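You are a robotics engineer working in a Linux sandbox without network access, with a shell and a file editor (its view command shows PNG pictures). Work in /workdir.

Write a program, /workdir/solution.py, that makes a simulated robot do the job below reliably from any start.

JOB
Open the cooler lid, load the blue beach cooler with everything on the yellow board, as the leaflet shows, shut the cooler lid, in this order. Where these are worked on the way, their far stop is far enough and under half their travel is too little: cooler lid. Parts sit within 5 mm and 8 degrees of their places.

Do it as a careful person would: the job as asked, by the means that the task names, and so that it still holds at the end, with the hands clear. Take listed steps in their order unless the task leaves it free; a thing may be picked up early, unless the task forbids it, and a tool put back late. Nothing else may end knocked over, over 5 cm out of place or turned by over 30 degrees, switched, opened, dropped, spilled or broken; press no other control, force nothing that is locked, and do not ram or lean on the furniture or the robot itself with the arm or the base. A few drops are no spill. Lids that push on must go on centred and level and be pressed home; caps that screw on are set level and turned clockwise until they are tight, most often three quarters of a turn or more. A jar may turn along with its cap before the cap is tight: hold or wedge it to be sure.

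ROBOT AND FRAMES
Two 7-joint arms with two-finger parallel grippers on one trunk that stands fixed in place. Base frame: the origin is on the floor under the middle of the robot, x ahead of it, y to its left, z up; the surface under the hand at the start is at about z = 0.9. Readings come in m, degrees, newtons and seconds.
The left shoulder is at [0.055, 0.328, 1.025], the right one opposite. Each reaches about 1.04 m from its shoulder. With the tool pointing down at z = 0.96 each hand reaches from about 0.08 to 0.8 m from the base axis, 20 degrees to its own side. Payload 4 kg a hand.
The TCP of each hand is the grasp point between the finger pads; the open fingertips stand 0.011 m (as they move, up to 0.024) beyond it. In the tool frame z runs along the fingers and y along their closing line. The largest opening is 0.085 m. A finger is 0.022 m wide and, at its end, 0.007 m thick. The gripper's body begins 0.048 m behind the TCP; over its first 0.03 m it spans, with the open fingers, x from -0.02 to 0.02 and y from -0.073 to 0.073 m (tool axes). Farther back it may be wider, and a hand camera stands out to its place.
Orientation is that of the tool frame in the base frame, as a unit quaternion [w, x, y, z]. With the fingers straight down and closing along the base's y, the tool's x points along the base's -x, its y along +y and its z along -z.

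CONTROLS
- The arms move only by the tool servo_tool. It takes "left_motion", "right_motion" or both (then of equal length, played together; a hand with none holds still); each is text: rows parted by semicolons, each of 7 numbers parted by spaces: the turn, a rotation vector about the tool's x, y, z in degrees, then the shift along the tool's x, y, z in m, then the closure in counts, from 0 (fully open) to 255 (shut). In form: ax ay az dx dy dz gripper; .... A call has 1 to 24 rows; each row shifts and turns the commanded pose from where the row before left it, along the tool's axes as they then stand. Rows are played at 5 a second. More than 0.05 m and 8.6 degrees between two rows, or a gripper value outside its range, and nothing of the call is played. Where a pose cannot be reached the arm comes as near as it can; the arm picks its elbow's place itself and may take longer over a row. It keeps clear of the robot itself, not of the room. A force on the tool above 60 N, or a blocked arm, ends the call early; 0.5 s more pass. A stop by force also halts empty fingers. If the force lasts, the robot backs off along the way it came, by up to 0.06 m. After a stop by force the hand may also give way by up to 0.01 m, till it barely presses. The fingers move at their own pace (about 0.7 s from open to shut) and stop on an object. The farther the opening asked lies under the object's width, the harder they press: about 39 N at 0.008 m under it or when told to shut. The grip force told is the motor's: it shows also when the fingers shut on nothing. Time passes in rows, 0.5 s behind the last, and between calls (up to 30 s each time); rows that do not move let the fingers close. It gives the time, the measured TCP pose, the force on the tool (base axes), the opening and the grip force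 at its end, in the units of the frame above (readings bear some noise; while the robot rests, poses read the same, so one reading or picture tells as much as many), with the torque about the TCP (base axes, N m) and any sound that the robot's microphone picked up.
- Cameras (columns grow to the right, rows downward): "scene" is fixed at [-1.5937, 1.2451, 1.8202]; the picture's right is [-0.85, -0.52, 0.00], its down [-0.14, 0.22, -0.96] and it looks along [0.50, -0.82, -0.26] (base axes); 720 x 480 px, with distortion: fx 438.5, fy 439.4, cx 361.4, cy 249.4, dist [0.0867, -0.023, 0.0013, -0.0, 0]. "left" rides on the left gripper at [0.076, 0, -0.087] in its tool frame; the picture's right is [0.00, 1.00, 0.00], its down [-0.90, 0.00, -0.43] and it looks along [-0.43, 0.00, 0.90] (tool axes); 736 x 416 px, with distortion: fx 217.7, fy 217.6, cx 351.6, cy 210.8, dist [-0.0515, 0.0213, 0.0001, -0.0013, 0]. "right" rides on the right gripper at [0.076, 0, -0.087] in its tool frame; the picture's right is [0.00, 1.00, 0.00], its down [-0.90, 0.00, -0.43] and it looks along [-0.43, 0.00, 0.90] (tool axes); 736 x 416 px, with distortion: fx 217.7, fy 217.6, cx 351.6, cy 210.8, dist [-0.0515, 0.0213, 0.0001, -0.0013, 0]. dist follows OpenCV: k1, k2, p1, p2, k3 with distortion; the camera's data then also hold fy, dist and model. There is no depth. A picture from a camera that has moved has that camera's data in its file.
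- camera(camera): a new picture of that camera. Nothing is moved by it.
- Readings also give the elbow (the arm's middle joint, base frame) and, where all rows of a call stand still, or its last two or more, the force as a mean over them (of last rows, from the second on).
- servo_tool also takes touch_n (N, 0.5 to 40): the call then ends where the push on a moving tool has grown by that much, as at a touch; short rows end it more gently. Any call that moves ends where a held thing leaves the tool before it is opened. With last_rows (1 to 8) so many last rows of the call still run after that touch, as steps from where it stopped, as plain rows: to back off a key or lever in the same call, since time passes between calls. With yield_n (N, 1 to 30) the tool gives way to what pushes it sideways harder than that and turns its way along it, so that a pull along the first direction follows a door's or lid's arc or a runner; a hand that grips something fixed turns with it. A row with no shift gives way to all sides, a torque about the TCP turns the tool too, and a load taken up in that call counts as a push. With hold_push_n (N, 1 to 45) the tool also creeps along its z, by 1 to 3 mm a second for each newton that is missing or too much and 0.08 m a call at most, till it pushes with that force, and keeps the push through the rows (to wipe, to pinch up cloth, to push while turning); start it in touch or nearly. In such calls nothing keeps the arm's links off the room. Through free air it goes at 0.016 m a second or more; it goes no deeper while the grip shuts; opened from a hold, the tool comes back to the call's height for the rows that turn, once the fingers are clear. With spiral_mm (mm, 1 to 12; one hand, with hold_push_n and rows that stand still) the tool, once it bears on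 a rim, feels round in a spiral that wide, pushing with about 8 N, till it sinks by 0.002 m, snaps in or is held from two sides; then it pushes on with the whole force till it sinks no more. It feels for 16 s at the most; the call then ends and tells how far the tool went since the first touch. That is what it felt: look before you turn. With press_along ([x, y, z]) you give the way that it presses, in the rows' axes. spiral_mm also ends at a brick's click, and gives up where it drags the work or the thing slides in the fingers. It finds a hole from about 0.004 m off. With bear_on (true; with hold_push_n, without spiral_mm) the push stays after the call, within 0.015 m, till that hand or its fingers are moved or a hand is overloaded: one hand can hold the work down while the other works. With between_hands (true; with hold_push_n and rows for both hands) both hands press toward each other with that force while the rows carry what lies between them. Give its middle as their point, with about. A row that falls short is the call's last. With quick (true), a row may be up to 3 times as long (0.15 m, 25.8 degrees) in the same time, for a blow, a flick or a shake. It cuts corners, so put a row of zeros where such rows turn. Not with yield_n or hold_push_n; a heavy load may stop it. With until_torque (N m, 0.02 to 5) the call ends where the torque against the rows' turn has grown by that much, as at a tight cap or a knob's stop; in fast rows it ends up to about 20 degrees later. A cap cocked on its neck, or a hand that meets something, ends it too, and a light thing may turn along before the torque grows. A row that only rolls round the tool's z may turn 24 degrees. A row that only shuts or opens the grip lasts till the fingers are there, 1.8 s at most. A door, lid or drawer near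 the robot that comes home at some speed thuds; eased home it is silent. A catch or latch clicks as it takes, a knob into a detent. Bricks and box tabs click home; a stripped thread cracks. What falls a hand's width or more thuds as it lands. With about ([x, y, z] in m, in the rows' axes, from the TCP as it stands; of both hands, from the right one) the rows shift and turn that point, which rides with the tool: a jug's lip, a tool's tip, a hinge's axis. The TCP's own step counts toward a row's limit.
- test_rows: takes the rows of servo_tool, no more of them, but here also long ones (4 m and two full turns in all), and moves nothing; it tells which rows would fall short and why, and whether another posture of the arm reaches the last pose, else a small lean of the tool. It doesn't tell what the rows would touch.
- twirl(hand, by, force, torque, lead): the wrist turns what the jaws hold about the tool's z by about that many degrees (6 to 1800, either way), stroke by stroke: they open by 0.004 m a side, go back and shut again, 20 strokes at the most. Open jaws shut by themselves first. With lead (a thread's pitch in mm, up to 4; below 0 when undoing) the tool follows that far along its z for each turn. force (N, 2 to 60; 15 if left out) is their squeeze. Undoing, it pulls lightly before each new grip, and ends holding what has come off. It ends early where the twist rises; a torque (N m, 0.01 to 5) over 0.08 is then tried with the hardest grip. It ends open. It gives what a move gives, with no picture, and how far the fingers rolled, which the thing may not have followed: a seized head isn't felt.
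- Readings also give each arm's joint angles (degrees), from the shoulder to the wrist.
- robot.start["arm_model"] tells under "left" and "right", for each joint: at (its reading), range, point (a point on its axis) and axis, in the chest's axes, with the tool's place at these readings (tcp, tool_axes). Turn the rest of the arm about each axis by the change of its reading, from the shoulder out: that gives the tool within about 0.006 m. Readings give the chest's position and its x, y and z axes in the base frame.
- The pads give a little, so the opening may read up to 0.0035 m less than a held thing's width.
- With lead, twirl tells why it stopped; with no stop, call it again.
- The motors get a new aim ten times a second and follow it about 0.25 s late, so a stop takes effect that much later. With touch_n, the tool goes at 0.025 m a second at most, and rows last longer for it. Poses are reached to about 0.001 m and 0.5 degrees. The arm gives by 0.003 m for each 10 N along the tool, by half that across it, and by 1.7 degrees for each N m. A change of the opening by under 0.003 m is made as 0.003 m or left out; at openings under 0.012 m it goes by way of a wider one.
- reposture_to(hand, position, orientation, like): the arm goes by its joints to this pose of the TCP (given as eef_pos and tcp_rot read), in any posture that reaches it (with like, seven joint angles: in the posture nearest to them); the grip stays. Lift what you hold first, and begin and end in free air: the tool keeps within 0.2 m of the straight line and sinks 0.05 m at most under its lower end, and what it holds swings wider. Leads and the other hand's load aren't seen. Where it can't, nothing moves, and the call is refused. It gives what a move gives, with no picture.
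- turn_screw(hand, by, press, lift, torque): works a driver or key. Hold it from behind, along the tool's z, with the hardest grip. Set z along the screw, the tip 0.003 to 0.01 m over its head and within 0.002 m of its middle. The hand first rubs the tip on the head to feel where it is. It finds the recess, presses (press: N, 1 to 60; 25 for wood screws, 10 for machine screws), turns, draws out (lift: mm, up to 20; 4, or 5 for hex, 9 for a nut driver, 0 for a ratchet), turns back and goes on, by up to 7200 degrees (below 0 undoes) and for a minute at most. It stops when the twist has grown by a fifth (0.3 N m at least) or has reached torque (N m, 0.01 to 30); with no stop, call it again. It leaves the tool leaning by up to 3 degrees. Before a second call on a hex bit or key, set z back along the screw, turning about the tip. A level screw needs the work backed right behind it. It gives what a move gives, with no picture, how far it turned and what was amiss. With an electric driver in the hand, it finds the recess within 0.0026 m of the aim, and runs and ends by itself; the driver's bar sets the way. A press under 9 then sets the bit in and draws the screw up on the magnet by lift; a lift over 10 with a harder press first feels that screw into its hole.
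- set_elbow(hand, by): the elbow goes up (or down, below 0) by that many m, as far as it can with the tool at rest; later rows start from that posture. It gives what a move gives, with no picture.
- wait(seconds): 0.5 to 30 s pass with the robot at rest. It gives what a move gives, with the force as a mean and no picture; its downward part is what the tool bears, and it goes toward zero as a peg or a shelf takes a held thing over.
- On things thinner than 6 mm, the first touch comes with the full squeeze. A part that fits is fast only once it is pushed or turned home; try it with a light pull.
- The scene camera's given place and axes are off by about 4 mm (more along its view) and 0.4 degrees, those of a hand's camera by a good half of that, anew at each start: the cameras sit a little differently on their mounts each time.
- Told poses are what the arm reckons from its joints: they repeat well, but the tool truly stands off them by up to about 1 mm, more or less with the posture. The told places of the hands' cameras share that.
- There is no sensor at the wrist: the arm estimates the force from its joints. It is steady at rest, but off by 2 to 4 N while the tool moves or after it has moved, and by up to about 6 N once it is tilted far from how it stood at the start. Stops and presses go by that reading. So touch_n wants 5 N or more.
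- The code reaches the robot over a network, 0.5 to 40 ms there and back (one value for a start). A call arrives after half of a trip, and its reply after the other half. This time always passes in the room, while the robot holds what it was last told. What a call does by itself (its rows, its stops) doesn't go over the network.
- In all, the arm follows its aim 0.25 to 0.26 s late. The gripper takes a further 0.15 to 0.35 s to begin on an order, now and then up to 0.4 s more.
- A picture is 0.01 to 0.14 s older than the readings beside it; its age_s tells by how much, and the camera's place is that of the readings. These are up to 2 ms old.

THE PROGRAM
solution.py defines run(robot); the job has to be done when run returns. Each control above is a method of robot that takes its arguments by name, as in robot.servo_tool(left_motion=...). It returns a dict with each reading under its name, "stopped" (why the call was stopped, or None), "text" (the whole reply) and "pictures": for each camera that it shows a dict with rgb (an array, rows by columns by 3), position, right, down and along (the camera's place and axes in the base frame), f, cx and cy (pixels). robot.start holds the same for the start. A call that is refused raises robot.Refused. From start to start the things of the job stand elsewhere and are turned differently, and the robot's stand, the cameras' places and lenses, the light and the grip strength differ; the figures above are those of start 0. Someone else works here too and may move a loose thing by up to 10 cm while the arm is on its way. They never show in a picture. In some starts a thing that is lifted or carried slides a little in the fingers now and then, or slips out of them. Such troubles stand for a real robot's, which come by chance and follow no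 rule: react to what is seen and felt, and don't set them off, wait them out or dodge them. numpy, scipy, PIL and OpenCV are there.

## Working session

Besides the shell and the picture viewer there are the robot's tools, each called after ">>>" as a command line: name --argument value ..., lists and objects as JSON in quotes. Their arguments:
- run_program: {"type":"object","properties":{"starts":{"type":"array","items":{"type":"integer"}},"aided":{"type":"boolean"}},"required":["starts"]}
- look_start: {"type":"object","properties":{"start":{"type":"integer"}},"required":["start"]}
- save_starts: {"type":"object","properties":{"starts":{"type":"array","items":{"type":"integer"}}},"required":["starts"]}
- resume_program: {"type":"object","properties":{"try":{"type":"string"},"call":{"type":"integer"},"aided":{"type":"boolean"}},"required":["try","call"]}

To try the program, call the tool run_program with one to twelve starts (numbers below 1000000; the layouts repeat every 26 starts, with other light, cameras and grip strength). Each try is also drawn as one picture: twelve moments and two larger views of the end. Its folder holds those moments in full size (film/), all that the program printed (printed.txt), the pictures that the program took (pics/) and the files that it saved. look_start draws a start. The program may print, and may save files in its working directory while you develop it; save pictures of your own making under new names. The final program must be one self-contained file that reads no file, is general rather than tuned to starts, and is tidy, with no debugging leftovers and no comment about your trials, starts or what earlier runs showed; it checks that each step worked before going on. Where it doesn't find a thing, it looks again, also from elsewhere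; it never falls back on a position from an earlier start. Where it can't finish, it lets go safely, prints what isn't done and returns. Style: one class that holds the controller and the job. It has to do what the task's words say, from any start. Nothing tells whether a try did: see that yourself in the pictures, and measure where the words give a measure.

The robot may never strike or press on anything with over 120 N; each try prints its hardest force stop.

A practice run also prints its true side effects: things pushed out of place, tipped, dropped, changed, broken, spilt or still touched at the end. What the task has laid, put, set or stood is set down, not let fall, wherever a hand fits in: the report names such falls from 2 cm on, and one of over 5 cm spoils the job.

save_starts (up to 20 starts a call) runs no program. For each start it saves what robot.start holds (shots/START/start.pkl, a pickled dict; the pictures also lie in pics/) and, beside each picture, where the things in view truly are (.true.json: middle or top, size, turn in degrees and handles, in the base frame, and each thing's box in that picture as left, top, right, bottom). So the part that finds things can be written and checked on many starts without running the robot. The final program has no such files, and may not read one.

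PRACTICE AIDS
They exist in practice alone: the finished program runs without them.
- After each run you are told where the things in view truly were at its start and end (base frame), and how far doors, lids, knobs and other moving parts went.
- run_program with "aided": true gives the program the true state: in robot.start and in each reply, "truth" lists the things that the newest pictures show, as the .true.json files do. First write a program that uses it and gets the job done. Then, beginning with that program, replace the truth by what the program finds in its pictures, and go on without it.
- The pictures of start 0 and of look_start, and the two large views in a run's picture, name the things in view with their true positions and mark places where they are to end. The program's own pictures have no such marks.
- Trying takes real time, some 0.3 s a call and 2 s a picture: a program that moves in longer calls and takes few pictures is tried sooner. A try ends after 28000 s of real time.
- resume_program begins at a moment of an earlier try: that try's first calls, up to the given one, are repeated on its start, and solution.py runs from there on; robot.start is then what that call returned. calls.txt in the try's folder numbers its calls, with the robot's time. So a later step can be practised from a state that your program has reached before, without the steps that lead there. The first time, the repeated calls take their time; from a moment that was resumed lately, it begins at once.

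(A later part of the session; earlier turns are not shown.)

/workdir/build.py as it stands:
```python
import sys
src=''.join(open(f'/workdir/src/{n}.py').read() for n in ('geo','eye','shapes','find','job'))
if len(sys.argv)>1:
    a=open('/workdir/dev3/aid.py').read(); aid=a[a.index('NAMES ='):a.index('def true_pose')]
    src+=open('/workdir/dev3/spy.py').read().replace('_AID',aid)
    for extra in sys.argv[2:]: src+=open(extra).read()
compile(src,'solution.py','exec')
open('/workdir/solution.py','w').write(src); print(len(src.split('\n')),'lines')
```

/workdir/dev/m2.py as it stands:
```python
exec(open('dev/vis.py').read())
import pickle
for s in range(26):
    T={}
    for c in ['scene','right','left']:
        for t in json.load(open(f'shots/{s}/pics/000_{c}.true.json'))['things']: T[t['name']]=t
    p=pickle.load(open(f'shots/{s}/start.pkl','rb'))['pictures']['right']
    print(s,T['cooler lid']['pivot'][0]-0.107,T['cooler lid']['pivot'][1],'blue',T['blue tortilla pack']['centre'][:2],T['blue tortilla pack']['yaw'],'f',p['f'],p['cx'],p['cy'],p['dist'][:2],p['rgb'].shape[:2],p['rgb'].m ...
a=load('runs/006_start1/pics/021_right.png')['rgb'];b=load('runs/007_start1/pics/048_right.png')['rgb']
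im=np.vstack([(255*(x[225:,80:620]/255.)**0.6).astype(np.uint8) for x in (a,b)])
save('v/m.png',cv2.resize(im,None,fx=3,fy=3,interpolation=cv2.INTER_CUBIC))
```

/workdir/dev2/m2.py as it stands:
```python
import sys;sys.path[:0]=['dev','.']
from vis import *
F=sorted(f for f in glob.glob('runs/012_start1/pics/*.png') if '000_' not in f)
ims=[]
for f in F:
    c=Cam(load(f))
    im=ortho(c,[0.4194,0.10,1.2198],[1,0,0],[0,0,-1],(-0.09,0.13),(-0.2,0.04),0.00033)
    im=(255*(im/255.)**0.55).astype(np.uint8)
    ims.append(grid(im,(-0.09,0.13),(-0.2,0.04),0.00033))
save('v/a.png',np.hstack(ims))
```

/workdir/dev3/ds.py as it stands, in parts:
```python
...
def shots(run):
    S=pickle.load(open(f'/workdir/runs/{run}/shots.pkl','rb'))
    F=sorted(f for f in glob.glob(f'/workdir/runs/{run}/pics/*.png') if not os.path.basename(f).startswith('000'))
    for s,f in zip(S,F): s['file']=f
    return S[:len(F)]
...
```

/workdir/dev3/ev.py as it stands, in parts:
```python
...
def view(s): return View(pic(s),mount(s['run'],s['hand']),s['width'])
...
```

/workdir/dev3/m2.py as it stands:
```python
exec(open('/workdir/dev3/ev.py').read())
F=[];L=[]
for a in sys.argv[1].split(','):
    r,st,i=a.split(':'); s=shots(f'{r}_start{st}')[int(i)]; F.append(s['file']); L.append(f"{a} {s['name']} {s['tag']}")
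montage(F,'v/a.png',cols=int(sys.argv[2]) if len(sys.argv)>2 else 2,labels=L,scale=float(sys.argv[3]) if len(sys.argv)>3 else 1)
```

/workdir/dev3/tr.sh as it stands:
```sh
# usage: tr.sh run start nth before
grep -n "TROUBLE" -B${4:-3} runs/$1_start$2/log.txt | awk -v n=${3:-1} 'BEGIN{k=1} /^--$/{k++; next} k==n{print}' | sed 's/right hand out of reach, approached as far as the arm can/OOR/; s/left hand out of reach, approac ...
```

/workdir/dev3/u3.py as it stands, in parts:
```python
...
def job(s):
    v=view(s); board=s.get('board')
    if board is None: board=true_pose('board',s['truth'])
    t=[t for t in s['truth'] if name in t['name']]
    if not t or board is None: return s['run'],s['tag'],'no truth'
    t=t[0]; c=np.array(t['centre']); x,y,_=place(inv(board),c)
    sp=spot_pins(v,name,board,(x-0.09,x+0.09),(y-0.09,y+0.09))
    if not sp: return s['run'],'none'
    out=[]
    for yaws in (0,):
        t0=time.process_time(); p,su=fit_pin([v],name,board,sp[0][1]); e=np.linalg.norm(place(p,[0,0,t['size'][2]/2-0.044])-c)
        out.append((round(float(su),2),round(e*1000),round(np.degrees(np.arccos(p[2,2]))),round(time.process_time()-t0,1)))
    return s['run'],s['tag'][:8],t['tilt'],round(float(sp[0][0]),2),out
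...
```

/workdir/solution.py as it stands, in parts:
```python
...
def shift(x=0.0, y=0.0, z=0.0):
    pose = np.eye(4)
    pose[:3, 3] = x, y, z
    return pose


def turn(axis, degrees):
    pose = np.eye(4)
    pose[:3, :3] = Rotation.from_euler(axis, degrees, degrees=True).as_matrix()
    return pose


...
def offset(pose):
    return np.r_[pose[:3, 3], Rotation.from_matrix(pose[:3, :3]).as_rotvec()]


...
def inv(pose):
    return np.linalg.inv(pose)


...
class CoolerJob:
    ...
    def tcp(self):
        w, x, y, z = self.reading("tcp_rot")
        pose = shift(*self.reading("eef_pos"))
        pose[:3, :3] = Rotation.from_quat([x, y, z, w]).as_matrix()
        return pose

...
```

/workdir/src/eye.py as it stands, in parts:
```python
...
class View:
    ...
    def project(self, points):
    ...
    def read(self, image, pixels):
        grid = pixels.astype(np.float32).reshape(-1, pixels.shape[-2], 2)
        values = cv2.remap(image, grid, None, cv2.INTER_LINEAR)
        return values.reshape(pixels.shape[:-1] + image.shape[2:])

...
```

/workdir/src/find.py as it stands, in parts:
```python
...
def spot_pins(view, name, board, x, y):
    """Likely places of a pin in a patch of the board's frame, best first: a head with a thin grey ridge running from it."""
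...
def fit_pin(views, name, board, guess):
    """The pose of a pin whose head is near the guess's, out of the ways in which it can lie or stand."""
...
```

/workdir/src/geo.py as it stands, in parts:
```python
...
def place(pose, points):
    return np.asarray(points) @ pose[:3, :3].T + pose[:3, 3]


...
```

```bash
cd /workdir && bash dev3/tr.sh 022 21 1 14; echo; bash dev3/tr.sh 022 21 2 12; echo; bash dev3/tr.sh 022 22 1 14;  echo; bash dev3/tr.sh 022 25 1 10
```

```text
244- 321.9 move load_pin r [ 0.692 -0.201  1.092] e [ 0.6 -0.8  1.1] F [-2.7, 1.1, -1.1] w 0.0376 J [  9  30 -10  64  13  64 160] 
245- 325.5 move load_pin r [ 0.505 -0.202  1.195] e [ 0.3 -0.2  0.4] F [-0.7, 0.6, -0.3] w 0.0372 J [ 19  23   6  50  -2 107  75] 
246- 330.4 move travel r [ 0.59  -0.203  1.175] e [-0.   0.6 -0.4] F [-3.0, 1.0, 0.2] w 0.0853 J [ 34  15  23  72   0  70 -14] 
247- 330.4   LOOK 42 thermometer look_inside<is_loaded
248- 330.4 STEP marker
249- 332.9 unwind park r [ 0.35 -0.35  1.26] e [-0.4 -0.2  0.1] F [-2.4, 0.7, -1.5] w 0.0853 J [ 34 -22  20  87  13  88 -12] 
250- 337.3 move travel l [0.333 0.209 1.177] e [ 0.1 -0.  -0.6] F [-1.3, 0.7, -0.2] w 0.0853 J [ -2 -12 -24  94   1  84 -22] 
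251- 337.3   LOOK 43 marker locate_pin<locate_pin
252- 337.3      locate marker [0.476, -0.006, 0.918] 158.0 90 err [ 2.1 -0.1 -0.5] 0
253- 339.9 unwind park l [0.35 0.35 1.26] e [0.  0.2 1.1] F [-1.3, -0.2, -0.4] w 0.0853 J [ -7 -11   0  78  -2  98   6] 
254- 345.2 move travel r [ 0.416 -0.059  1.082] e [-0.7  0.7 -1. ] F [-2.7, 2.3, -0.1] w 0.0853 J [ 26   3  -6 102 -10  52 -30] 
255- 345.2   LOOK 44 marker see_pin<see_pin
256- 345.2      pin marker [0.476, -0.006, 0.918] 158.0 90 err [-0.7 -0.1 -0.5] 0
257- 349.8 move swing r [0.488 0.028 1.098] e [-5.8 -7.  -2.3] F [-0.8, -0.3, 0.5] w 0.0156 J [ 44  47   6  27   1 118  26]  OOR: row 11 (row 11: joint 6 at its end (1 is at the shoulder); short by 0.008 m and 5
258: 349.8 TROUBLE the right hand did not get where it was sent ['load_pin', 'lay_out', 'swing', 'move']
259- 351.1 back_off back_off r [0.483 0.021 1.14 ] e [ 0.5 -0.3  0.3] F [-1.2, 0.6, -1.4] w 0.0156 J [ 48  41   9  30   6 114  25] 
260- 352.6 grip back_off r [0.483 0.02  1.14 ] e [ 0.  -0.1 -0.1] F [-1.5, 0.5, -1.2] w 0.0853 J [ 48  41   9  30   6 114  25] 
261- 355.5 move travel r [ 0.59  -0.202  1.175] e [ 0.5 -0.2  0.9] F [-3.5, 0.1, 0.3] w 0.0853 J [ 33  15  21  71   1  70 -14] 
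262- 355.5   LOOK 45 marker look_inside<is_loaded
263- 357.9 move travel r [ 0.343 -0.21   1.158] e [-0.7 -0.6 -0.1] F [-1.7, 1.9, -1.7] w 0.0853 J [ 35 -18  22 105 -11  71 -14] 
264- 357.9   LOOK 46 marker locate_pin<locate_pin
265- 357.9      locate marker [0.476, -0.006, 0.918] 158.0 90 err [-1.5  0.1 -0.5] 0
266- 361.1 move travel r [ 0.412 -0.059  1.082] e [ 0.5  0.4 -0.7] F [-1.2, 2.4, -1.3] w 0.0848 J [ 39   2   8 103 -12  52 -28] 
267- 361.1   LOOK 47 marker see_pin<see_pin
268- 361.1      pin marker [0.476, -0.006, 0.918] 158.0 90 err [-2.1  0.3 -0.5] 0
269- 365.2 move swing r [0.491 0.033 1.098] e [-7.2 -8.1 -2.3] F [0.7, 0.0, 0.6] w 0.0159 J [ 44  47   9  26  -2 117  22]  OOR: row 11 (row 11: joint 6 at its end (1 is at the shoulder); short by 0.011 m and 7
270: 365.2 TROUBLE the right hand did not get where it was sent ['load_pin', 'lay_out', 'swing', 'move']
271- 366.5 back_off back_off r [0.484 0.025 1.14 ] e [-0.1 -0.5  0.2] F [-0.5, 0.4, -1.1] w 0.0159 J [ 48  42  11  29   2 114  21] 
272- 368.2 grip back_off r [0.484 0.024 1.14 ] e [-0.1  0.1  0.3] F [-0.4, 0.5, -0.7] w 0.0853 J [ 48  42  11  29   2 114  21] 
273- 370.9 move travel r [ 0.59  -0.202  1.174] e [ 0.1 -0.1  0.5] F [-2.5, 1.2, 0.7] w 0.0853 J [ 34  15  24  72   0  70 -14] 
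274- 370.9   LOOK 48 marker look_inside<is_loaded
275- 373.3 move travel r [ 0.343 -0.111  1.177] e [-0.1  0.3 -0.3] F [-0.8, -0.1, 0.3] w 0.0853 J [ 55  -2   7  87  12  85 -47] 
276- 373.3   LOOK 49 marker locate_pin<locate_pin
277- 373.3      locate marker [0.476, -0.006, 0.918] 158.0 90 err [ 0.  -0.7 -0.5] 0
278- 375.9 move travel r [ 0.414 -0.059  1.082] e [-0.1 -0.2  0.3] F [-1.0, 2.0, -0.2] w 0.0853 J [ 46   2  15 103 -12  52 -28] 
279- 375.9   LOOK 50 marker see_pin<see_pin
280- 375.9      pin marker [0.476, -0.006, 0.918] 158.0 90 err [-0.6 -0.8 -0.5] 0
281- 380.2 move swing r [0.491 0.033 1.098] e [-7.2 -7.2 -2.7] F [-0.2, 0.3, 0.3] w 0.0156 J [ 44  47   7  26   0 117  24]  OOR: row 11 (row 11: joint 6 at its end (1 is at the shoulder); short by 0.011 m and 7
282: 380.2 TROUBLE the right hand did not get where it was sent ['load_pin', 'lay_out', 'swing', 'move']
283- 381.5 back_off back_off r [0.484 0.025 1.14 ] e [-0.6  0.   0.1] F [0.4, 0.0, 0.8] w 0.0156 J [ 48  42  10  28   5 114  23] 
284- 383.0 grip back_off r [0.483 0.025 1.14 ] e [0.3 0.2 0.1] F [-0.9, -0.6, -0.1] w 0.0848 J [ 48  42   9  28   5 114  23] 
285- 385.9 move travel r [ 0.59  -0.203  1.174] e [ 0.8 -0.5 -1.3] F [-2.2, 0.8, -0.5] w 0.0848 J [ 33  15  22  72   0  70 -14] 
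286- 385.9   LOOK 51 marker look_inside<is_loaded
287- 388.3 move travel r [ 0.343 -0.21   1.158] e [-0.9 -0.2 -0.3] F [-1.6, 1.8, -1.4] w 0.0848 J [ 34 -18  21 105 -12  72 -14] 
288- 388.3   LOOK 52 marker locate_pin<locate_pin
289- 388.3      locate marker [0.476, -0.006, 0.918] 158.0 90 err [-1.4 -0.1 -0.5] 0
290- 391.6 move travel r [ 0.413 -0.059  1.082] e [1.  0.1 0.1] F [-1.8, 1.3, -0.9] w 0.0848 J [ 38   2   7 103 -11  52 -28] 
291- 391.6   LOOK 53 marker see_pin<see_pin
292- 391.6      pin marker [0.476, -0.006, 0.918] 158.0 90 err [-1.  -0.5 -0.5] 0
293- 396.0 move swing r [0.49  0.033 1.098] e [-6.6 -7.9 -2.1] F [-0.2, -1.3, 0.6] w 0.0159 J [ 44  47   6  26   0 117  24]  OOR: row 11 (row 11: joint 6 at its end (1 is at the shoulder); short by 0.011 m and 7
294: 396.0 TROUBLE the right hand did not get where it was sent ['load_pin', 'lay_out', 'swing', 'move']
295- 397.1 back_off back_off r [0.484 0.025 1.14 ] e [ 0.  -0.6 -0.1] F [-0.6, 0.2, -0.3] w 0.0159 J [ 47  42   8  29   5 114  23] 
296- 399.0 grip back_off r [0.484 0.024 1.14 ] e [ 0.  -0.1  0.2] F [-1.1, 0.1, -0.4] w 0.0853 J [ 47  42   8  28   5 114  23] 
297- 401.9 move travel r [ 0.59  -0.203  1.174] e [ 0.6 -0.   0.8] F [-3.3, 0.5, -1.4] w 0.0853 J [ 32  14  21  72   1  70 -14] 
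298- 401.9   LOOK 54 marker look_inside<is_loaded
299- 404.3 move travel r [ 0.343 -0.111  1.177] e [-0.6 -1.1 -0.2] F [-1.6, 0.8, 0.4] w 0.0853 J [ 52  -2   5  87  12  85 -47] 
300- 404.3   LOOK 55 marker locate_pin<locate_pin
301- 404.3      locate marker [0.476, -0.006, 0.918] 158.0 90 err [-0.7 -0.2 -0.5] 0
302- 407.1 move travel r [ 0.413 -0.059  1.082] e [-0.1  1.  -0. ] F [-2.4, 2.2, -0.4] w 0.0853 J [ 44   2  13 103 -12  53 -28] 
303- 407.1   LOOK 56 marker see_pin<see_pin
304- 407.1      pin marker [0.476, -0.006, 0.918] 158.0 90 err [-0.6  0.  -0.5] 0
305- 411.5 move swing r [0.489 0.028 1.098] e [-4.5 -5.4 -1.8] F [-0.7, -0.6, 1.1] w 0.0159 J [ 44  48   9  26  -1 118  27]  OOR: row 11 (row 11: joint 6 at its end (1 is at the shoulder); short by 0.007 m and 5
306: 411.5 TROUBLE the right hand did not get where it was sent ['load_pin', 'lay_out', 'swing', 'move']
307- 412.6 back_off back_off r [0.484 0.022 1.14 ] e [-0.3  0.   0.5] F [-1.2, 0.2, -0.2] w 0.0159 J [ 49  42  15  29   1 114  26] 
308- 414.3 grip back_off r [0.484 0.022 1.14 ] e [ 0.1 -0.1  0. ] F [-1.3, 0.2, -0.1] w 0.0853 J [ 49  42  15  29   1 114  26] 
309- 417.2 move travel r [ 0.59  -0.203  1.175] e [ 0.3 -1.2  0.9] F [-3.4, 1.4, 0.4] w 0.0853 J [ 37  15  28  72  -2  70 -12] 
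310- 417.2   LOOK 57 marker look_inside<is_loaded
311- 419.6 move travel r [ 0.343 -0.21   1.158] e [-1.   0.6 -0.7] F [-1.1, 1.2, -1.7] w 0.0853 J [ 41 -19  24 105  -9  71 -17] 
312- 419.6   LOOK 58 marker locate_pin<locate_pin
313- 419.6      locate marker [0.476, -0.006, 0.918] 158.0 90 err [-1.4 -0.4 -0.5] 0
314- 422.9 move travel r [ 0.413 -0.059  1.082] e [1.1 0.2 0.9] F [-2.4, -0.2, -0.6] w 0.0853 J [ 44   2  13 103 -12  52 -28] 
315- 422.9   LOOK 59 marker see_pin<see_pin
316- 422.9      pin marker [0.476, -0.006, 0.918] 158.0 90 err [-0.2 -2.3 -0.5] 0
317- 427.4 move swing r [0.491 0.031 1.098] e [-6.9 -7.1 -2.8] F [-0.6, -1.7, 0.6] w 0.0156 J [ 44  47   8  27  -1 117  25]  OOR: row 11 (row 11: joint 6 at its end (1 is at the shoulder); short by 0.01 m and 6.
318: 427.4 TROUBLE the right hand did not get where it was sent ['load_pin', 'lay_out', 'swing', 'move']
319- 428.5 back_off back_off r [0.484 0.024 1.14 ] e [-0.7  0.1  0.6] F [-0.7, -0.1, 0.2] w 0.0156 J [ 48  42  10  29   4 114  24] 
320- 430.2 grip back_off r [0.483 0.024 1.141] e [ 0.1  0.  -0.1] F [-0.6, -0.1, 0.2] w 0.0853 J [ 48  42  10  29   4 114  24] 
321- 433.1 move travel r [ 0.59  -0.203  1.175] e [ 1.  -0.4  0.7] F [-2.2, 0.6, -1.3] w 0.0853 J [ 34  15  23  72   0  70 -13] 
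322- 433.1   LOOK 60 marker look_inside<is_loaded
323- 435.6 move travel r [ 0.343 -0.111  1.177] e [-0.5  0.3 -0.2] F [-1.6, 0.3, 0.1] w 0.0853 J [ 55  -2   7  86  11  86 -47] 
324- 435.6   LOOK 61 marker locate_pin<locate_pin
325- 435.6      locate marker [0.476, -0.006, 0.918] 158.0 90 err [-0.4 -1.  -0.5] 0
326- 438.3 move travel r [ 0.413 -0.06   1.082] e [ 0.2  0.4 -0.5] F [-1.2, 0.4, -0.9] w 0.0853 J [ 46   2  15 103 -11  52 -28] 
327- 438.3   LOOK 62 marker see_pin<see_pin
328- 438.3      pin marker [0.476, -0.006, 0.918] 158.0 90 err [-2.2  0.  -0.5] 0
329- 442.6 move swing r [0.491 0.033 1.098] e [-7.1 -9.1 -1.6] F [-0.4, -0.8, 1.8] w 0.0159 J [ 43  47   5  26   0 117  21]  OOR: row 11 (row 11: joint 6 at its end (1 is at the shoulder); short by 0.012 m and 7
330: 442.6 TROUBLE the right hand did not get where it was sent ['load_pin', 'lay_out', 'swing', 'move']
331- 443.7 back_off back_off r [0.484 0.024 1.14 ] e [ 0.4  1.  -0.3] F [-0.7, -0.4, -0.8] w 0.0159 J [ 46  42   7  28   5 114  20] 
332- 445.4 grip back_off r [0.484 0.024 1.14 ] e [-0.1 -0.1  0.2] F [-1.4, -0.8, -0.8] w 0.0853 J [ 46  42   7  28   5 114  20] 
333- 448.3 move travel r [ 0.59  -0.202  1.175] e [-0.1 -0.1  0.5] F [-2.4, 1.3, -0.5] w 0.0853 J [ 32  14  19  72   1  70 -14] 
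334- 448.3   LOOK 63 marker look_inside<is_loaded
335- 450.7 move travel r [ 0.343 -0.21   1.158] e [ 0.2  0.4 -1.3] F [-2.6, 2.7, -1.5] w 0.0853 J [ 32 -18  20 106 -12  71 -13] 
336- 450.7   LOOK 64 marker locate_pin<locate_pin
337- 450.7      locate marker [0.476, -0.006, 0.918] 158.0 90 err [-1.3 -0.5 -0.5] 0
338- 453.8 move travel r [ 0.413 -0.059  1.082] e [-0.4  0.3  0.9] F [-1.6, 1.8, -1.3] w 0.0853 J [ 36   2   5 103 -11  53 -29] 
339- 453.8   LOOK 65 marker see_pin<see_pin
340- 453.8      pin marker [0.476, -0.006, 0.918] 158.0 90 err [-0.2 -0.2 -0.5] 0
341- 458.1 move swing r [0.489 0.028 1.098] e [-6.  -6.3 -1.5] F [-1.1, -0.3, -0.3] w 0.0159 J [ 44  47   7  27   0 117  26]  OOR: row 11 (row 11: joint 6 at its end (1 is at the shoulder); short by 0.008 m and 5
342: 458.1 TROUBLE the right hand did not get where it was sent ['load_pin', 'lay_out', 'swing', 'move']
343- 459.2 back_off back_off r [0.483 0.021 1.14 ] e [ 0.   0.  -0.6] F [-1.1, 0.2, -0.4] w 0.0159 J [ 47  42   9  28   5 115  25] 
344- 460.7 grip back_off r [0.483 0.021 1.139] e [ 0.   0.  -0.1] F [-1.2, 0.0, -0.4] w 0.0853 J [ 47  42   9  28   5 115  25] 
345- 463.6 move travel r [ 0.59  -0.202  1.174] e [1.4 0.6 0.1] F [-2.3, 1.2, -0.5] w 0.0853 J [ 33  15  21  71   0  70 -14] 
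346- 463.6   LOOK 66 marker look_inside<is_loaded
347- 466.1 move travel r [ 0.343 -0.111  1.177] e [-1.4 -0.2  0.7] F [-0.6, 0.4, -0.6] w 0.0853 J [ 53  -2   6  86  11  86 -47] 
348- 466.1   LOOK 67 marker locate_pin<locate_pin
349- 466.1      locate marker [0.476, -0.006, 0.918] 158.0 90 err [-0.5 -0.7 -0.5] 0
350- 468.8 move travel r [ 0.413 -0.059  1.082] e [1.1 0.4 0.6] F [-2.3, 1.2, -1.3] w 0.0853 J [ 44   2  13 103 -12  53 -28] 
351- 468.8   LOOK 68 marker see_pin<see_pin
352- 468.8      pin marker [0.476, -0.006, 0.918] 158.0 90 err [-0.3 -0.2 -0.5] 0
353- 473.1 move swing r [0.491 0.033 1.098] e [-5.8 -8.  -2.4] F [-0.5, 0.4, -0.1] w 0.0164 J [ 44  48  11  25  -3 118  25]  OOR: row 11 (row 11: joint 6 at its end (1 is at the shoulder); short by 0.01 m and 6.
354: 473.1 TROUBLE the right hand did not get where it was sent ['load_pin', 'lay_out', 'swing', 'move']


31-  73.7      locate thermometer [0.238, -0.429, 0.928] -126.0 90 err [ 1.4 -3.1 -0.4] 0
32-  76.9 move travel r [ 0.162 -0.363  1.093] e [-0.2 -1.   0.2] F [-0.3, -0.4, -1.6] w 0.0853 J [ 11 -40 -14 124  15  88 -19] 
33-  76.9   LOOK 8 secure the thermometer see_pin<see_pin
34-  76.9      pin thermometer [0.238, -0.429, 0.928] -126.0 90 err [ 1.5  0.1 -0.4] 0
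35-  82.2 move swing r [ 0.181 -0.519  1.076] e [-0.   0.6 -0.9] F [3.1, 0.5, 0.4] w 0.0164 J [ 69 -86  27 106  31 114 111] 
36-  83.1 move lay_out r [ 0.208 -0.481  1.011] e [-0.8 -0.3  0. ] F [2.6, -0.6, -0.4] w 0.0164 J [ 66 -88  36 120  35 101 113] 
37-  83.1   LOOK 9 secure the thermometer see_pin<see_pin
38-  83.1      pin thermometer [0.238, -0.429, 0.928] -126.0 90 err [ 0.5  1.3 -0.2] 0
39-  84.7 move swing r [ 0.218 -0.463  0.983] e [ 0.5 -0.2 -0.4] F [0.7, -0.5, 0.2] w 0.0164 J [ 67 -90  38 126  37  97 111] 
40-  85.4 move lay_out r [ 0.226 -0.453  0.967] e [0.1 0.1 0.2] F [0.5, -0.9, 0.1] w 0.0164 J [ 68 -92  39 129  39  94 109] 
41-  87.3 feel take r [ 0.236 -0.439  0.942] e [-0.3 -0.3  0.2] F [0.8, -2.0, -0.7] w 0.0164 J [ 69 -93  42 133  43  91 107] 
42-  88.4 grip take r [ 0.236 -0.44   0.943] e [ 0.   0.  -0.1] F [0.8, -2.0, -0.7] w 0.0057 J [ 69 -93  42 133  43  91 107] 
43-  89.9 move take r [ 0.222 -0.458  0.975] e [ 0.2 -0.3  0.2] F [0.6, 0.7, -1.7] w 0.0057 J [ 67 -90  38 128  38  96 110] 
44-  94.6 move lay_out r [ 0.248 -0.336  0.977] e [-20.3 -64.4 104.1] F [2.6, -0.8, -1.1] w 0.0057 J [108 -73  18 114  28 117 175]  OOR: row 21 (row 21: joint 6, 7 at its end (1 is at the shoulder); short by 0.003 m an
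45:  94.6 TROUBLE the right hand did not get where it was sent ['lay_out', 'move']

253- 369.3   LOOK 42 thermometer look_inside<is_loaded
254- 369.3 STEP marker
255- 372.0 unwind park r [ 0.35 -0.35  1.26] e [-1.3 -0.6  1.4] F [-1.5, 1.2, -1.3] w 0.0851 J [ 30 -21  18  87  11  88  -9] 
256- 375.7 move travel l [0.285 0.337 1.179] e [ 0.7  0.7 -1. ] F [0.6, -0.7, -1.1] w 0.0851 J [ -8 -23  -2 101  -2  87   5] 
257- 375.7   LOOK 43 marker locate_pin<locate_pin
258- 375.7      locate marker [0.235, 0.233, 0.923] 141.0 108 err [-1.4 -2.9 -5.5] -18
259- 378.7 move travel l [0.165 0.283 1.082] e [ 0.2 -1.4  0.5] F [1.5, -0.5, -1.1] w 0.0851 J [ -5 -42  12 127 -15  84  12] 
260- 378.7   LOOK 44 marker see_pin<see_pin
261- 378.7      pin marker [0.235, 0.233, 0.923] 141.0 108 err [-20.8 -55.7   0.6] -35
262- 383.4 move swing l [0.101 0.086 1.045] e [21.9 64.  11.9] F [1.1, -1.2, 1.6] w 0.016 J [-12 -40 -65 112  -7  86  14]  OOR: row 12 (row 12: the arm would meet the robot's body; short by 0.013 m and 7.0 degr
263: 383.4 TROUBLE the left hand did not get where it was sent ['load_pin', 'lay_out', 'swing', 'move']
```

```bash
cd /workdir && cat > dev3/x1.py <<'E'

def run(robot):
    j = CoolerJob(robot); j.hand = "right"
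    def rows(poses):
        out, here = [], j.tcp()
        for p in poses:
            c = offset(inv(here) @ p); out.append(" ".join(f"{v:.5f}" for v in np.r_[np.degrees(c[3:]), c[:3]]) + " 0"); here = p
        return "; ".join(out)
    import time
    for poses in ([shift(0.4, -0.3, 1.2) @ j.tcp()[:, :] @ inv(shift(*j.tcp()[:3,3])) @ np.eye(4)] * 0 + [shift(z=0.05) @ j.tcp()],
                  [shift(z=0.05) @ j.tcp(), shift(0.6, 0, 0) @ j.tcp(), shift(0.1) @ j.tcp()],
                  [j.tcp() @ turn("z", 90), j.tcp() @ turn("z", 170)], [j.tcp() @ turn("z", -90), j.tcp() @ turn("z", -170)],
                  [shift(-0.3, 0.3, 0) @ j.tcp()]):
        t = time.time()
        try:
            r = robot.test_rows(right_motion=rows(poses)); print({k: v for k, v in r.items() if k != "pictures"}, time.time() - t)
        except robot.Refused as e: print("REF", e)
    print(robot.start["arm_model"])
    print(robot.wait(seconds=0.5)["time_s"])
E
python3 build.py && cat dev3/x1.py >> solution.py
```

```text
1167 lines
```

>>> resume_program --try "022_start21" --call 0

```text
refused: call: 1 to 282 in that try
```

>>> resume_program --try "022_start21" --call 1

```text
start 21: the program crashed; ended at 2 s after 0 calls; force stops 0; side effects: none; picture: runs/023_start21/film.png
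truly, at the start (base frame, m): cooler lid middle [0.653, -0.205, 1.078], turned to -0.0 degrees (shut 0.0, open 108.0); cooler insert middle [0.412, -0.137, 0.967], turned -179.0 degrees; warming stone middle [0.382, 0.07, 0.965], turned -88.0 degrees; warming stone middle [0.394, -0.29, 0.965], turned -88.0 degrees; yellow tortilla pack middle [0.396, -0.365, 0.965], turned -88.0 degrees; blue tortilla pack middle [0.378, 0.225, 0.965], turned -88.0 degrees; red tortilla pack middle [0.398, -0.445, 0.965], turned -88.0 degrees; green tortilla pack middle [0.38, 0.145, 0.965], turned -88.0 degrees; dial thermometer middle [0.324, -0.521, 0.928], turned 141.0 degrees; table marker middle [0.476, -0.006, 0.918], turned 158.0 degrees; cooler handle middle [0.557, -0.205, 1.0], turned to 112.0 degrees (shut 112.0, open 0.0); dial middle [0.59, 0.34, 0.948], turned to 0.0 degrees (shut 0.0, open 355.0); kitchen timer middle [0.59, 0.34, 0.917], turned -100.0 degrees; yellow parts board middle [0.388, -0.11, 0.922], turned -88.0 degrees; beach cooler middle [0.655, -0.205, 0.982], turned -90.0 degrees; middle drawer middle [0.419, -0.318, 0.754], slid to 0.0 (shut 0.0, open 0.38)
truly, at the end (base frame, m): cooler lid middle [0.653, -0.205, 1.078], turned to -0.0 degrees (shut 0.0, open 108.0); cooler insert middle [0.412, -0.137, 0.967], turned -179.0 degrees; warming stone middle [0.382, 0.07, 0.965], turned -88.0 degrees; warming stone middle [0.394, -0.29, 0.965], turned -88.0 degrees; yellow tortilla pack middle [0.396, -0.365, 0.965], turned -88.0 degrees; blue tortilla pack middle [0.378, 0.225, 0.965], turned -88.0 degrees; red tortilla pack middle [0.398, -0.445, 0.965], turned -88.0 degrees; green tortilla pack middle [0.38, 0.145, 0.965], turned -88.0 degrees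; dial thermometer middle [0.324, -0.521, 0.928], turned 141.0 degrees; table marker middle [0.476, -0.006, 0.918], turned 158.0 degrees; cooler handle middle [0.557, -0.205, 1.0], turned to 112.0 degrees (shut 112.0, open 0.0); yellow parts board middle [0.388, -0.11, 0.922], turned -88.0 degrees; beach cooler middle [0.655, -0.205, 0.982], turned -90.0 degrees; middle drawer middle [0.419, -0.318, 0.754], slid to 0.0 (shut 0.0, open 0.38); dial middle [0.59, 0.34, 0.948], turned to 0.0 degrees (shut 0.0, open 355.0); press lever middle [0.709, -0.459, 0.939], turned to 183.0 degrees (shut 0.0, open 183.0)
truly, parts that move: cooler lid turns from 0 (shut) to 108 (open) degrees: -0 at the start, -0 to -0 on the way, -0 at the end; cooler handle turns from 112 (shut) to 0 (open) degrees: 112 at the start, 112 to 112 on the way, 112 at the end; dial turns from 0 (shut) to 355 (open) degrees: 0 at the start, 0 to 0 on the way, 0 at the end; middle drawer slides from 0 (shut) to 380 (open) mm: 0 at the start, 0 to 0 on the way, 0 at the end; press lever turns from 0 (shut) to 183 (open) degrees: 183 at the start, 183 to 183 on the way, 183 at the end
Traceback (most recent call last):
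  File "solution.py", line 1169, in run
    j = CoolerJob(robot); j.hand = "right"
  File "solution.py", line 577, in __init__
    self.mounts = {hand: camera_mount(robot.start["pictures"][hand]) for hand in SIDE}
                                      ~~~~~~~~~~~~~~~~~~~~~~~^^^^^^
KeyError: 'left'
```

>>> run_program --starts '[0]' --aided true

```text
start 0: the program ran to its end; ended at 1 s after 6 calls; force stops 0; side effects: none; picture: runs/024_start0/film.png
truly, at the start (base frame, m): cooler lid middle [0.603, -0.255, 1.078], turned to -0.0 degrees (shut 0.0, open 108.0); cooler insert middle [0.35, -0.246, 0.973], turned 170.0 degrees; warming stone middle [0.34, -0.01, 0.965], turned -90.0 degrees; warming stone middle [0.34, -0.37, 0.965], turned -90.0 degrees; yellow tortilla pack middle [0.34, -0.445, 0.965], turned -90.0 degrees; blue tortilla pack middle [0.34, 0.145, 0.965], turned -90.0 degrees; red tortilla pack middle [0.34, -0.525, 0.965], turned -90.0 degrees; green tortilla pack middle [0.34, 0.065, 0.965], turned -90.0 degrees; dial thermometer middle [0.258, -0.612, 0.928], turned -63.0 degrees; table marker middle [0.438, 0.163, 0.922], turned 99.0 degrees; cooler handle middle [0.507, -0.255, 1.0], turned to 112.0 degrees (shut 112.0, open 0.0); dial middle [0.54, 0.29, 0.948], turned to 0.0 degrees (shut 0.0, open 355.0); yellow parts board middle [0.34, -0.19, 0.922], turned -90.0 degrees; kitchen timer middle [0.54, 0.29, 0.917], turned -100.0 degrees; beach cooler middle [0.605, -0.255, 0.982], turned -90.0 degrees; middle drawer middle [0.369, -0.368, 0.754], slid to 0.0 (shut 0.0, open 0.38)
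truly, at the end (base frame, m): cooler lid middle [0.603, -0.255, 1.078], turned to -0.0 degrees (shut 0.0, open 108.0); cooler insert middle [0.35, -0.246, 0.973], turned 170.0 degrees; warming stone middle [0.34, -0.01, 0.965], turned -90.0 degrees; warming stone middle [0.34, -0.37, 0.965], turned -90.0 degrees; yellow tortilla pack middle [0.34, -0.445, 0.965], turned -90.0 degrees; blue tortilla pack middle [0.34, 0.145, 0.965], turned -90.0 degrees; red tortilla pack middle [0.34, -0.525, 0.965], turned -90.0 degrees; green tortilla pack middle [0.34, 0.065, 0.965], turned -90.0 degrees; dial thermometer middle [0.258, -0.612, 0.928], turned -63.0 degrees; table marker middle [0.438, 0.163, 0.922], turned 99.0 degrees; cooler handle middle [0.507, -0.255, 1.0], turned to 112.0 degrees (shut 112.0, open 0.0); dial middle [0.54, 0.29, 0.948], turned to 0.0 degrees (shut 0.0, open 355.0); yellow parts board middle [0.34, -0.19, 0.922], turned -90.0 degrees; kitchen timer middle [0.54, 0.29, 0.917], turned -100.0 degrees; beach cooler middle [0.605, -0.255, 0.982], turned -90.0 degrees; middle drawer middle [0.369, -0.368, 0.754], slid to 0.0 (shut 0.0, open 0.38)
truly, parts that move: cooler lid turns from 0 (shut) to 108 (open) degrees: -0 at the start, -0 to -0 on the way, -0 at the end; cooler handle turns from 112 (shut) to 0 (open) degrees: 112 at the start, 112 to 112 on the way, 112 at the end; dial turns from 0 (shut) to 355 (open) degrees: 0 at the start, 0 to 0 on the way, 0 at the end; middle drawer slides from 0 (shut) to 380 (open) mm: 0 at the start, 0 to 0 on the way, 0 at the end
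re': [0.507, -0.255, 1.0], 'handles': [[0.47, -0.255, 0.985]], 'moves': 'turns', 'axis': [0.0, -1.0, 0.0], 'pivot': [0.605, -0.255, 1.04], 'now': 112.0, 'shut_open': [112.0, 0.0]}, {'name': 'dial', 'centre': [0.54, 0.29, 0.948], 'moves': 'turns', 'axis': [0.0, 0.0, -1.0], 'pivot': [0.54, 0.29, 0.939], 'now': 0.0, 'shut_open': [0.0, 355.0]}, {'name': 'yellow parts board', 'centre': [0.34, -0.19, 0.922], 'size': [0.92, 0.21, 0.044], 'yaw': -90.0, 'tilt': 0, 'foot_top_z': [0.9, 0.944]}, {'name': 'kitchen timer', 'centre': [0.54, 0.29, 0.917], 'size': [0.062, 0.062, 0.034], 'yaw': -100.0, 'tilt': 0, 'foot_top_z': [0.9, 0.934]}, {'name': 'beach cooler', 'centre': [0.605, -0.255, 0.982], 'size': [0.288, 0.208, 0.165], 'yaw': -90.0, 'tilt': 0, 'foot_top_z': [0.9, 1.065]}, {'name': 'middle drawer', 'centre': [0.369, -0.368, 0.754], 'handles': [[0.174, -0.369, 0.785]], 'moves': 'slides', 'axis': [-1.0, 0.0, 0.0], 'now': 0.0, 'shut_open': [0.0, 0.38]}]} 0.06661772727966309
{'left': {'at': [-108.85, -20.27, -77.8, 89.85, -19.91, 94.3, -149.77], 'range': [[-175.0, 175.0], [-126.0, 126.0], [-175.0, 175.0], [2.0, 145.0], [-175.0, 175.0], [-117.0, 117.0], [-175.0, 175.0]], 'point': [[0.06, 0.33, -0.1284], [0.0549, 0.3283, 0.0], [0.0724, 0.2572, 0.1974], [0.0991, 0.1832, 0.3925], [0.2818, 0.2828, 0.4062], [0.3731, 0.3359, 0.4142], [0.3734, 0.3356, 0.2467]], 'axis': [[0.0, 0.0, -1.0], [-0.9464, -0.3231, 0.0], [0.1119, -0.3278, 0.9381], [-0.4961, 0.7995, 0.3386], [0.8613, 0.5024, 0.0757], [-0.5038, 0.8638, -0.0011], [0.0012, -0.0005, -1.0]], 'slides': [False, False, False, False, False, False, False], 'tcp': [0.3736, 0.3355, 0.1047], 'tool_axes': [[-1.0, -0.0004, -0.0012], [-0.0004, 1.0, -0.0005], [0.0012, -0.0005, -1.0]]}, 'right': {'at': [104.21, -27.69, 70.14, 92.75, 26.12, 96.48, 146.7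], 'range': [[-175.0, 175.0], [-126.0, 126.0], [-175.0, 175.0], [2.0, 145.0], [-175.0, 175.0], [-117.0, 117.0], [-175.0, 175.0]], 'point': [[0.06, -0.33, -0.1284], [0.0652, -0.3287, 0.0], [0.0954, -0.4219, 0.1863], [0.116, -0.5121, 0.3753], [0.2859, -0.3942, 0.4021], [0.3739, -0.3365, 0.4144], [0.3741, -0.3361, 0.2469]], 'axis': [[0.0, 0.0, 1.0], [-0.9694, -0.2454, 0.0], [-0.1141, 0.4505, -0.8855], [-0.5338, 0.7239, 0.4371], [-0.8315, -0.5435, -0.1152], [-0.5471, 0.8371, -0.0003], [-0.0022, -0.0011, 1.0]], 'slides': [False, False, False, False, False, False, False], 'tcp': [0.3744, -0.336, 0.1049], 'tool_axes': [[-1.0, 0.0023, -0.0022], [0.0023, 1.0, 0.0011], [0.0022, 0.0011, -1.0]]}}
1.2
```

```bash
cd /workdir && python3 - <<'E'
import re
t=open('runs/024_start0/printed.txt').read()
for l in t.split('\n')[:5]:
    print(re.sub(r"'truth': \[.*\]\}", "}", l)[:1500]); print()
E
```

```text
{'stopped': None, 'text': 'every row is in reach', 'every row is in reach': '', } 0.16829657554626465

{'stopped': None, 'text': 'right hand would fall short: row 2, 3 (row 2: joint 6, 7 at its end (1 is at the shoulder); short by 0.337 m and 0.0 degrees; another posture of the arm reaches the last pose)', 'right hand would fall short': 'row 2, 3 (row 2: joint 6, 7 at its end (1 is at the shoulder); short by 0.337 m and 0.0 degrees; another posture of the arm reaches the last pose)', } 0.1982583999633789

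{'stopped': None, 'text': 'every row is in reach', 'every row is in reach': '', } 0.07191014289855957

{'stopped': None, 'text': 'right hand would fall short: row 1, 2 (row 1: joint 6, 7 at its end (1 is at the shoulder); short by 0.001 m and 30.0 degrees; another posture of the arm reaches the last pose)', 'right hand would fall short': 'row 1, 2 (row 1: joint 6, 7 at its end (1 is at the shoulder); short by 0.001 m and 30.0 degrees; another posture of the arm reaches the last pose)', } 0.15882468223571777

{'stopped': None, 'text': 'every row is in reach', 'every row is in reach': '', } 0.06661772727966309
```

```bash
cd /workdir && cat dev3/ds.py; grep -n "LOOK" runs/022_start18/log.txt | tail -32; cat runs/022_start18/printed.txt
```

```text
import pickle,glob,json,cv2,numpy as np,os
def shots(run):
    S=pickle.load(open(f'/workdir/runs/{run}/shots.pkl','rb'))
    F=sorted(f for f in glob.glob(f'/workdir/runs/{run}/pics/*.png') if not os.path.basename(f).startswith('000'))
    for s,f in zip(S,F): s['file']=f
    return S[:len(F)]
def pic(s):
    p=dict(s['pic']); p['rgb']=cv2.imread(s['file'])[:,:,::-1].copy(); return p
240: 349.4   LOOK 47 thermometer see_pin<see_pin
245: 357.4   LOOK 48 thermometer look_inside<is_loaded
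247: 360.9   LOOK 49 thermometer locate_pin<locate_pin
250: 364.5   LOOK 50 thermometer see_pin<see_pin
254: 368.2   LOOK 51 thermometer see_pin<see_pin
265: 382.6   LOOK 52 thermometer look_inside<is_loaded
267: 386.8   LOOK 53 thermometer locate_pin<locate_pin
270: 389.7   LOOK 54 thermometer see_pin<see_pin
274: 393.3   LOOK 55 thermometer see_pin<see_pin
285: 408.4   LOOK 56 thermometer look_inside<is_loaded
287: 411.9   LOOK 57 thermometer locate_pin<locate_pin
289: 415.4   LOOK 58 thermometer locate_pin<locate_pin
292: 418.7   LOOK 59 thermometer see_pin<see_pin
296: 422.5   LOOK 60 thermometer see_pin<see_pin
308: 443.2   LOOK 61 thermometer look_inside<is_loaded
310: 447.5   LOOK 62 thermometer locate_pin<locate_pin
313: 450.9   LOOK 63 thermometer see_pin<see_pin
317: 454.7   LOOK 64 thermometer see_pin<see_pin
322: 462.8   LOOK 65 thermometer look_inside<is_loaded
324: 466.3   LOOK 66 thermometer locate_pin<locate_pin
326: 469.8   LOOK 67 thermometer locate_pin<locate_pin
329: 473.1   LOOK 68 thermometer see_pin<see_pin
333: 477.0   LOOK 69 thermometer see_pin<see_pin
345: 496.5   LOOK 70 thermometer look_inside<is_loaded
347: 500.8   LOOK 71 thermometer locate_pin<locate_pin
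350: 504.2   LOOK 72 thermometer see_pin<see_pin
354: 507.4   LOOK 73 thermometer see_pin<see_pin
359: 516.4   LOOK 74 thermometer look_inside<is_loaded
361: 520.6   LOOK 75 thermometer locate_pin<locate_pin
363: 524.3   LOOK 76 thermometer locate_pin<locate_pin
366: 527.4   LOOK 77 thermometer see_pin<see_pin
370: 531.5   LOOK 78 thermometer see_pin<see_pin
323 OFF locate thermometer [130. 813.  -0.] 0
326 OFF pin thermometer [129. 815.  -0.] 0
thermometer: the thermometer is no longer where it was
   at 330 shot 43 load_pin>lay_out>see_pin>see_pin
342 OFF locate thermometer [130. 813.  -0.] 0
345 OFF pin thermometer [130. 814.  -0.] 0
thermometer: the thermometer is no longer where it was
   at 349 shot 47 load_pin>lay_out>see_pin>see_pin
361 OFF locate thermometer [149. 784.  -5.] -16
364 OFF pin thermometer [132. 814.  -0.] 0
368 OFF pin thermometer [132. 812.  -0.] 0
thermometer: the fingers did not close on the part
   at 375 shot 51 load_pin>lay_out>take
387 OFF locate thermometer [130. 813.  -0.] 0
390 OFF pin thermometer [130. 815.  -0.] 0
393 OFF pin thermometer [130. 811.  -0.] 0
thermometer: the fingers did not close on the part
   at 400 shot 55 load_pin>lay_out>take
415 OFF locate thermometer [130. 814.  -0.] 0
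419 OFF pin thermometer [130. 813.  -0.] 0
422 OFF pin thermometer [131. 810.  -1.] 0
thermometer: the fingers did not close on the part
   at 430 shot 60 load_pin>lay_out>take
448 OFF locate thermometer [130. 808.  -0.] 0
451 OFF pin thermometer [130. 809.  -0.] 0
thermometer: the thermometer is no longer where it was
   at 455 shot 64 load_pin>lay_out>see_pin>see_pin
470 OFF locate thermometer [131. 808.  -0.] 0
473 OFF pin thermometer [130. 809.  -0.] 0
477 OFF pin thermometer [130. 809.  -0.] 0
thermometer: the fingers did not close on the part
   at 483 shot 69 load_pin>lay_out>take
501 OFF locate thermometer [130. 807.  -0.] 0
504 OFF pin thermometer [130. 809.  -0.] 0
thermometer: the thermometer is no longer where it was
   at 507 shot 73 load_pin>lay_out>see_pin>see_pin
524 OFF locate thermometer [130. 808.  -0.] 0
527 OFF pin thermometer [130. 809.  -0.] 0
thermometer: the thermometer is no longer where it was
   at 532 shot 78 load_pin>lay_out>see_pin>see_pin
Not done: thermometer, marker, shut the lid
541
```

```bash
cd /workdir && grep -n "LOOK.*locate_pin" runs/022_start18/log.txt | head -6; python3 dev3/m2.py 022:18:7,022:18:39,022:25:43,022:25:44 2 1
```

```text
28:  70.5   LOOK 6 secure the thermometer locate_pin<locate_pin
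30:  73.7   LOOK 7 secure the thermometer locate_pin<locate_pin
208: 302.3   LOOK 36 thermometer locate_pin<locate_pin
210: 304.9   LOOK 37 thermometer locate_pin<locate_pin
212: 308.4   LOOK 38 thermometer locate_pin<locate_pin
214: 311.4   LOOK 39 thermometer locate_pin<locate_pin
```

View /workdir/v/a.png

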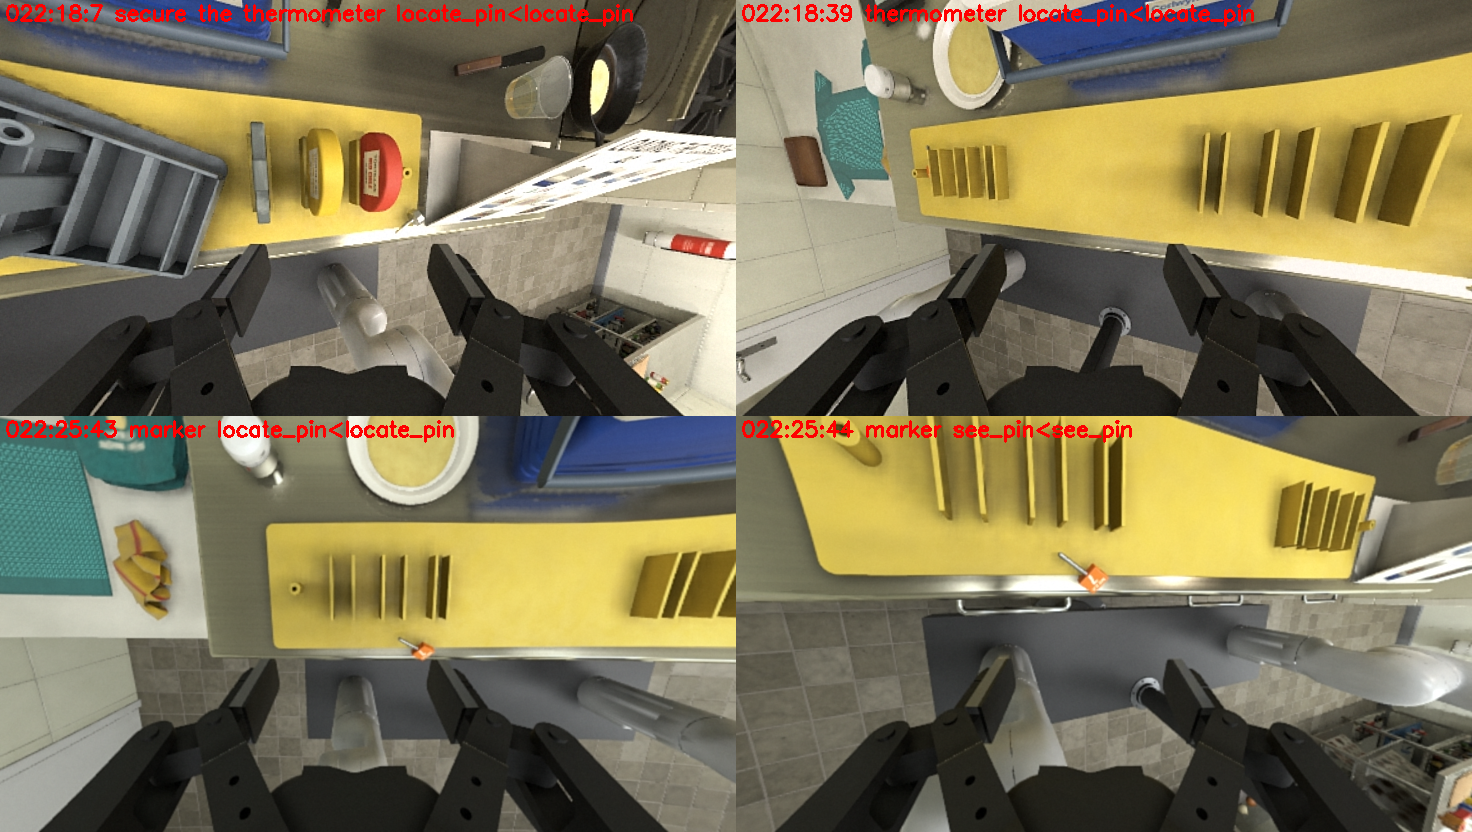

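```bash
cd /workdir && cat > dev3/w1.py <<'E'
exec(open('/workdir/dev3/ev.py').read())
# crops round the true pin in given shots
ims=[];name=sys.argv[2]
for a in sys.argv[1].split(','):
    r,st,i=a.split(':'); run=f'{r}_start{st}'; s=shots(run)[int(i)]; s['run']=run; v=view(s)
    t=[t for t in s['truth'] if name in t['name']]
    if not t: print(a,'no truth'); continue
    c=v.project(np.array([t[0]['centre']]))[0]; k=5; o=(c-[40,32]).round()
    M=np.array([[k,0,-o[0]*k],[0,k,-o[1]*k]],float)
    im=cv2.warpAffine(cv2.imread(s['file']),M,(80*k,64*k),flags=cv2.INTER_CUBIC); cv2.putText(im,a,(3,14),0,0.5,(0,0,255),1); ims.append(im)
    if s['board'] is not None:
        x,y,_=place(inv(s['board']),t[0]['centre']); sp=spot_pins(v,name,s['board'],(x-.03,x+.03),(y-.03,y+.03))
        print(a,np.round([x,y],3),[(round(float(sc),2),round(float(fit_pin([v],name,s['board'],g)[1]),2)) for sc,g in sp[:2]])
while len(ims)%4: ims.append(np.zeros_like(ims[0]))
cv2.imwrite('v/a.png',np.vstack([np.hstack(ims[i:i+4]) for i in range(0,len(ims),4)]))
E
python3 dev3/w1.py 022:18:6,022:18:7,022:18:36,022:18:37 thermometer
```

```text
022:18:6 [-0.094 -0.427] [(0.53, 0.62), (0.38, 0.5)]
022:18:7 [-0.094 -0.427] [(0.36, 0.66)]
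022:18:36 [-0.096 -0.428] [(0.53, 0.61)]
022:18:37 [-0.096 -0.428] [(0.39, 0.59)]
```

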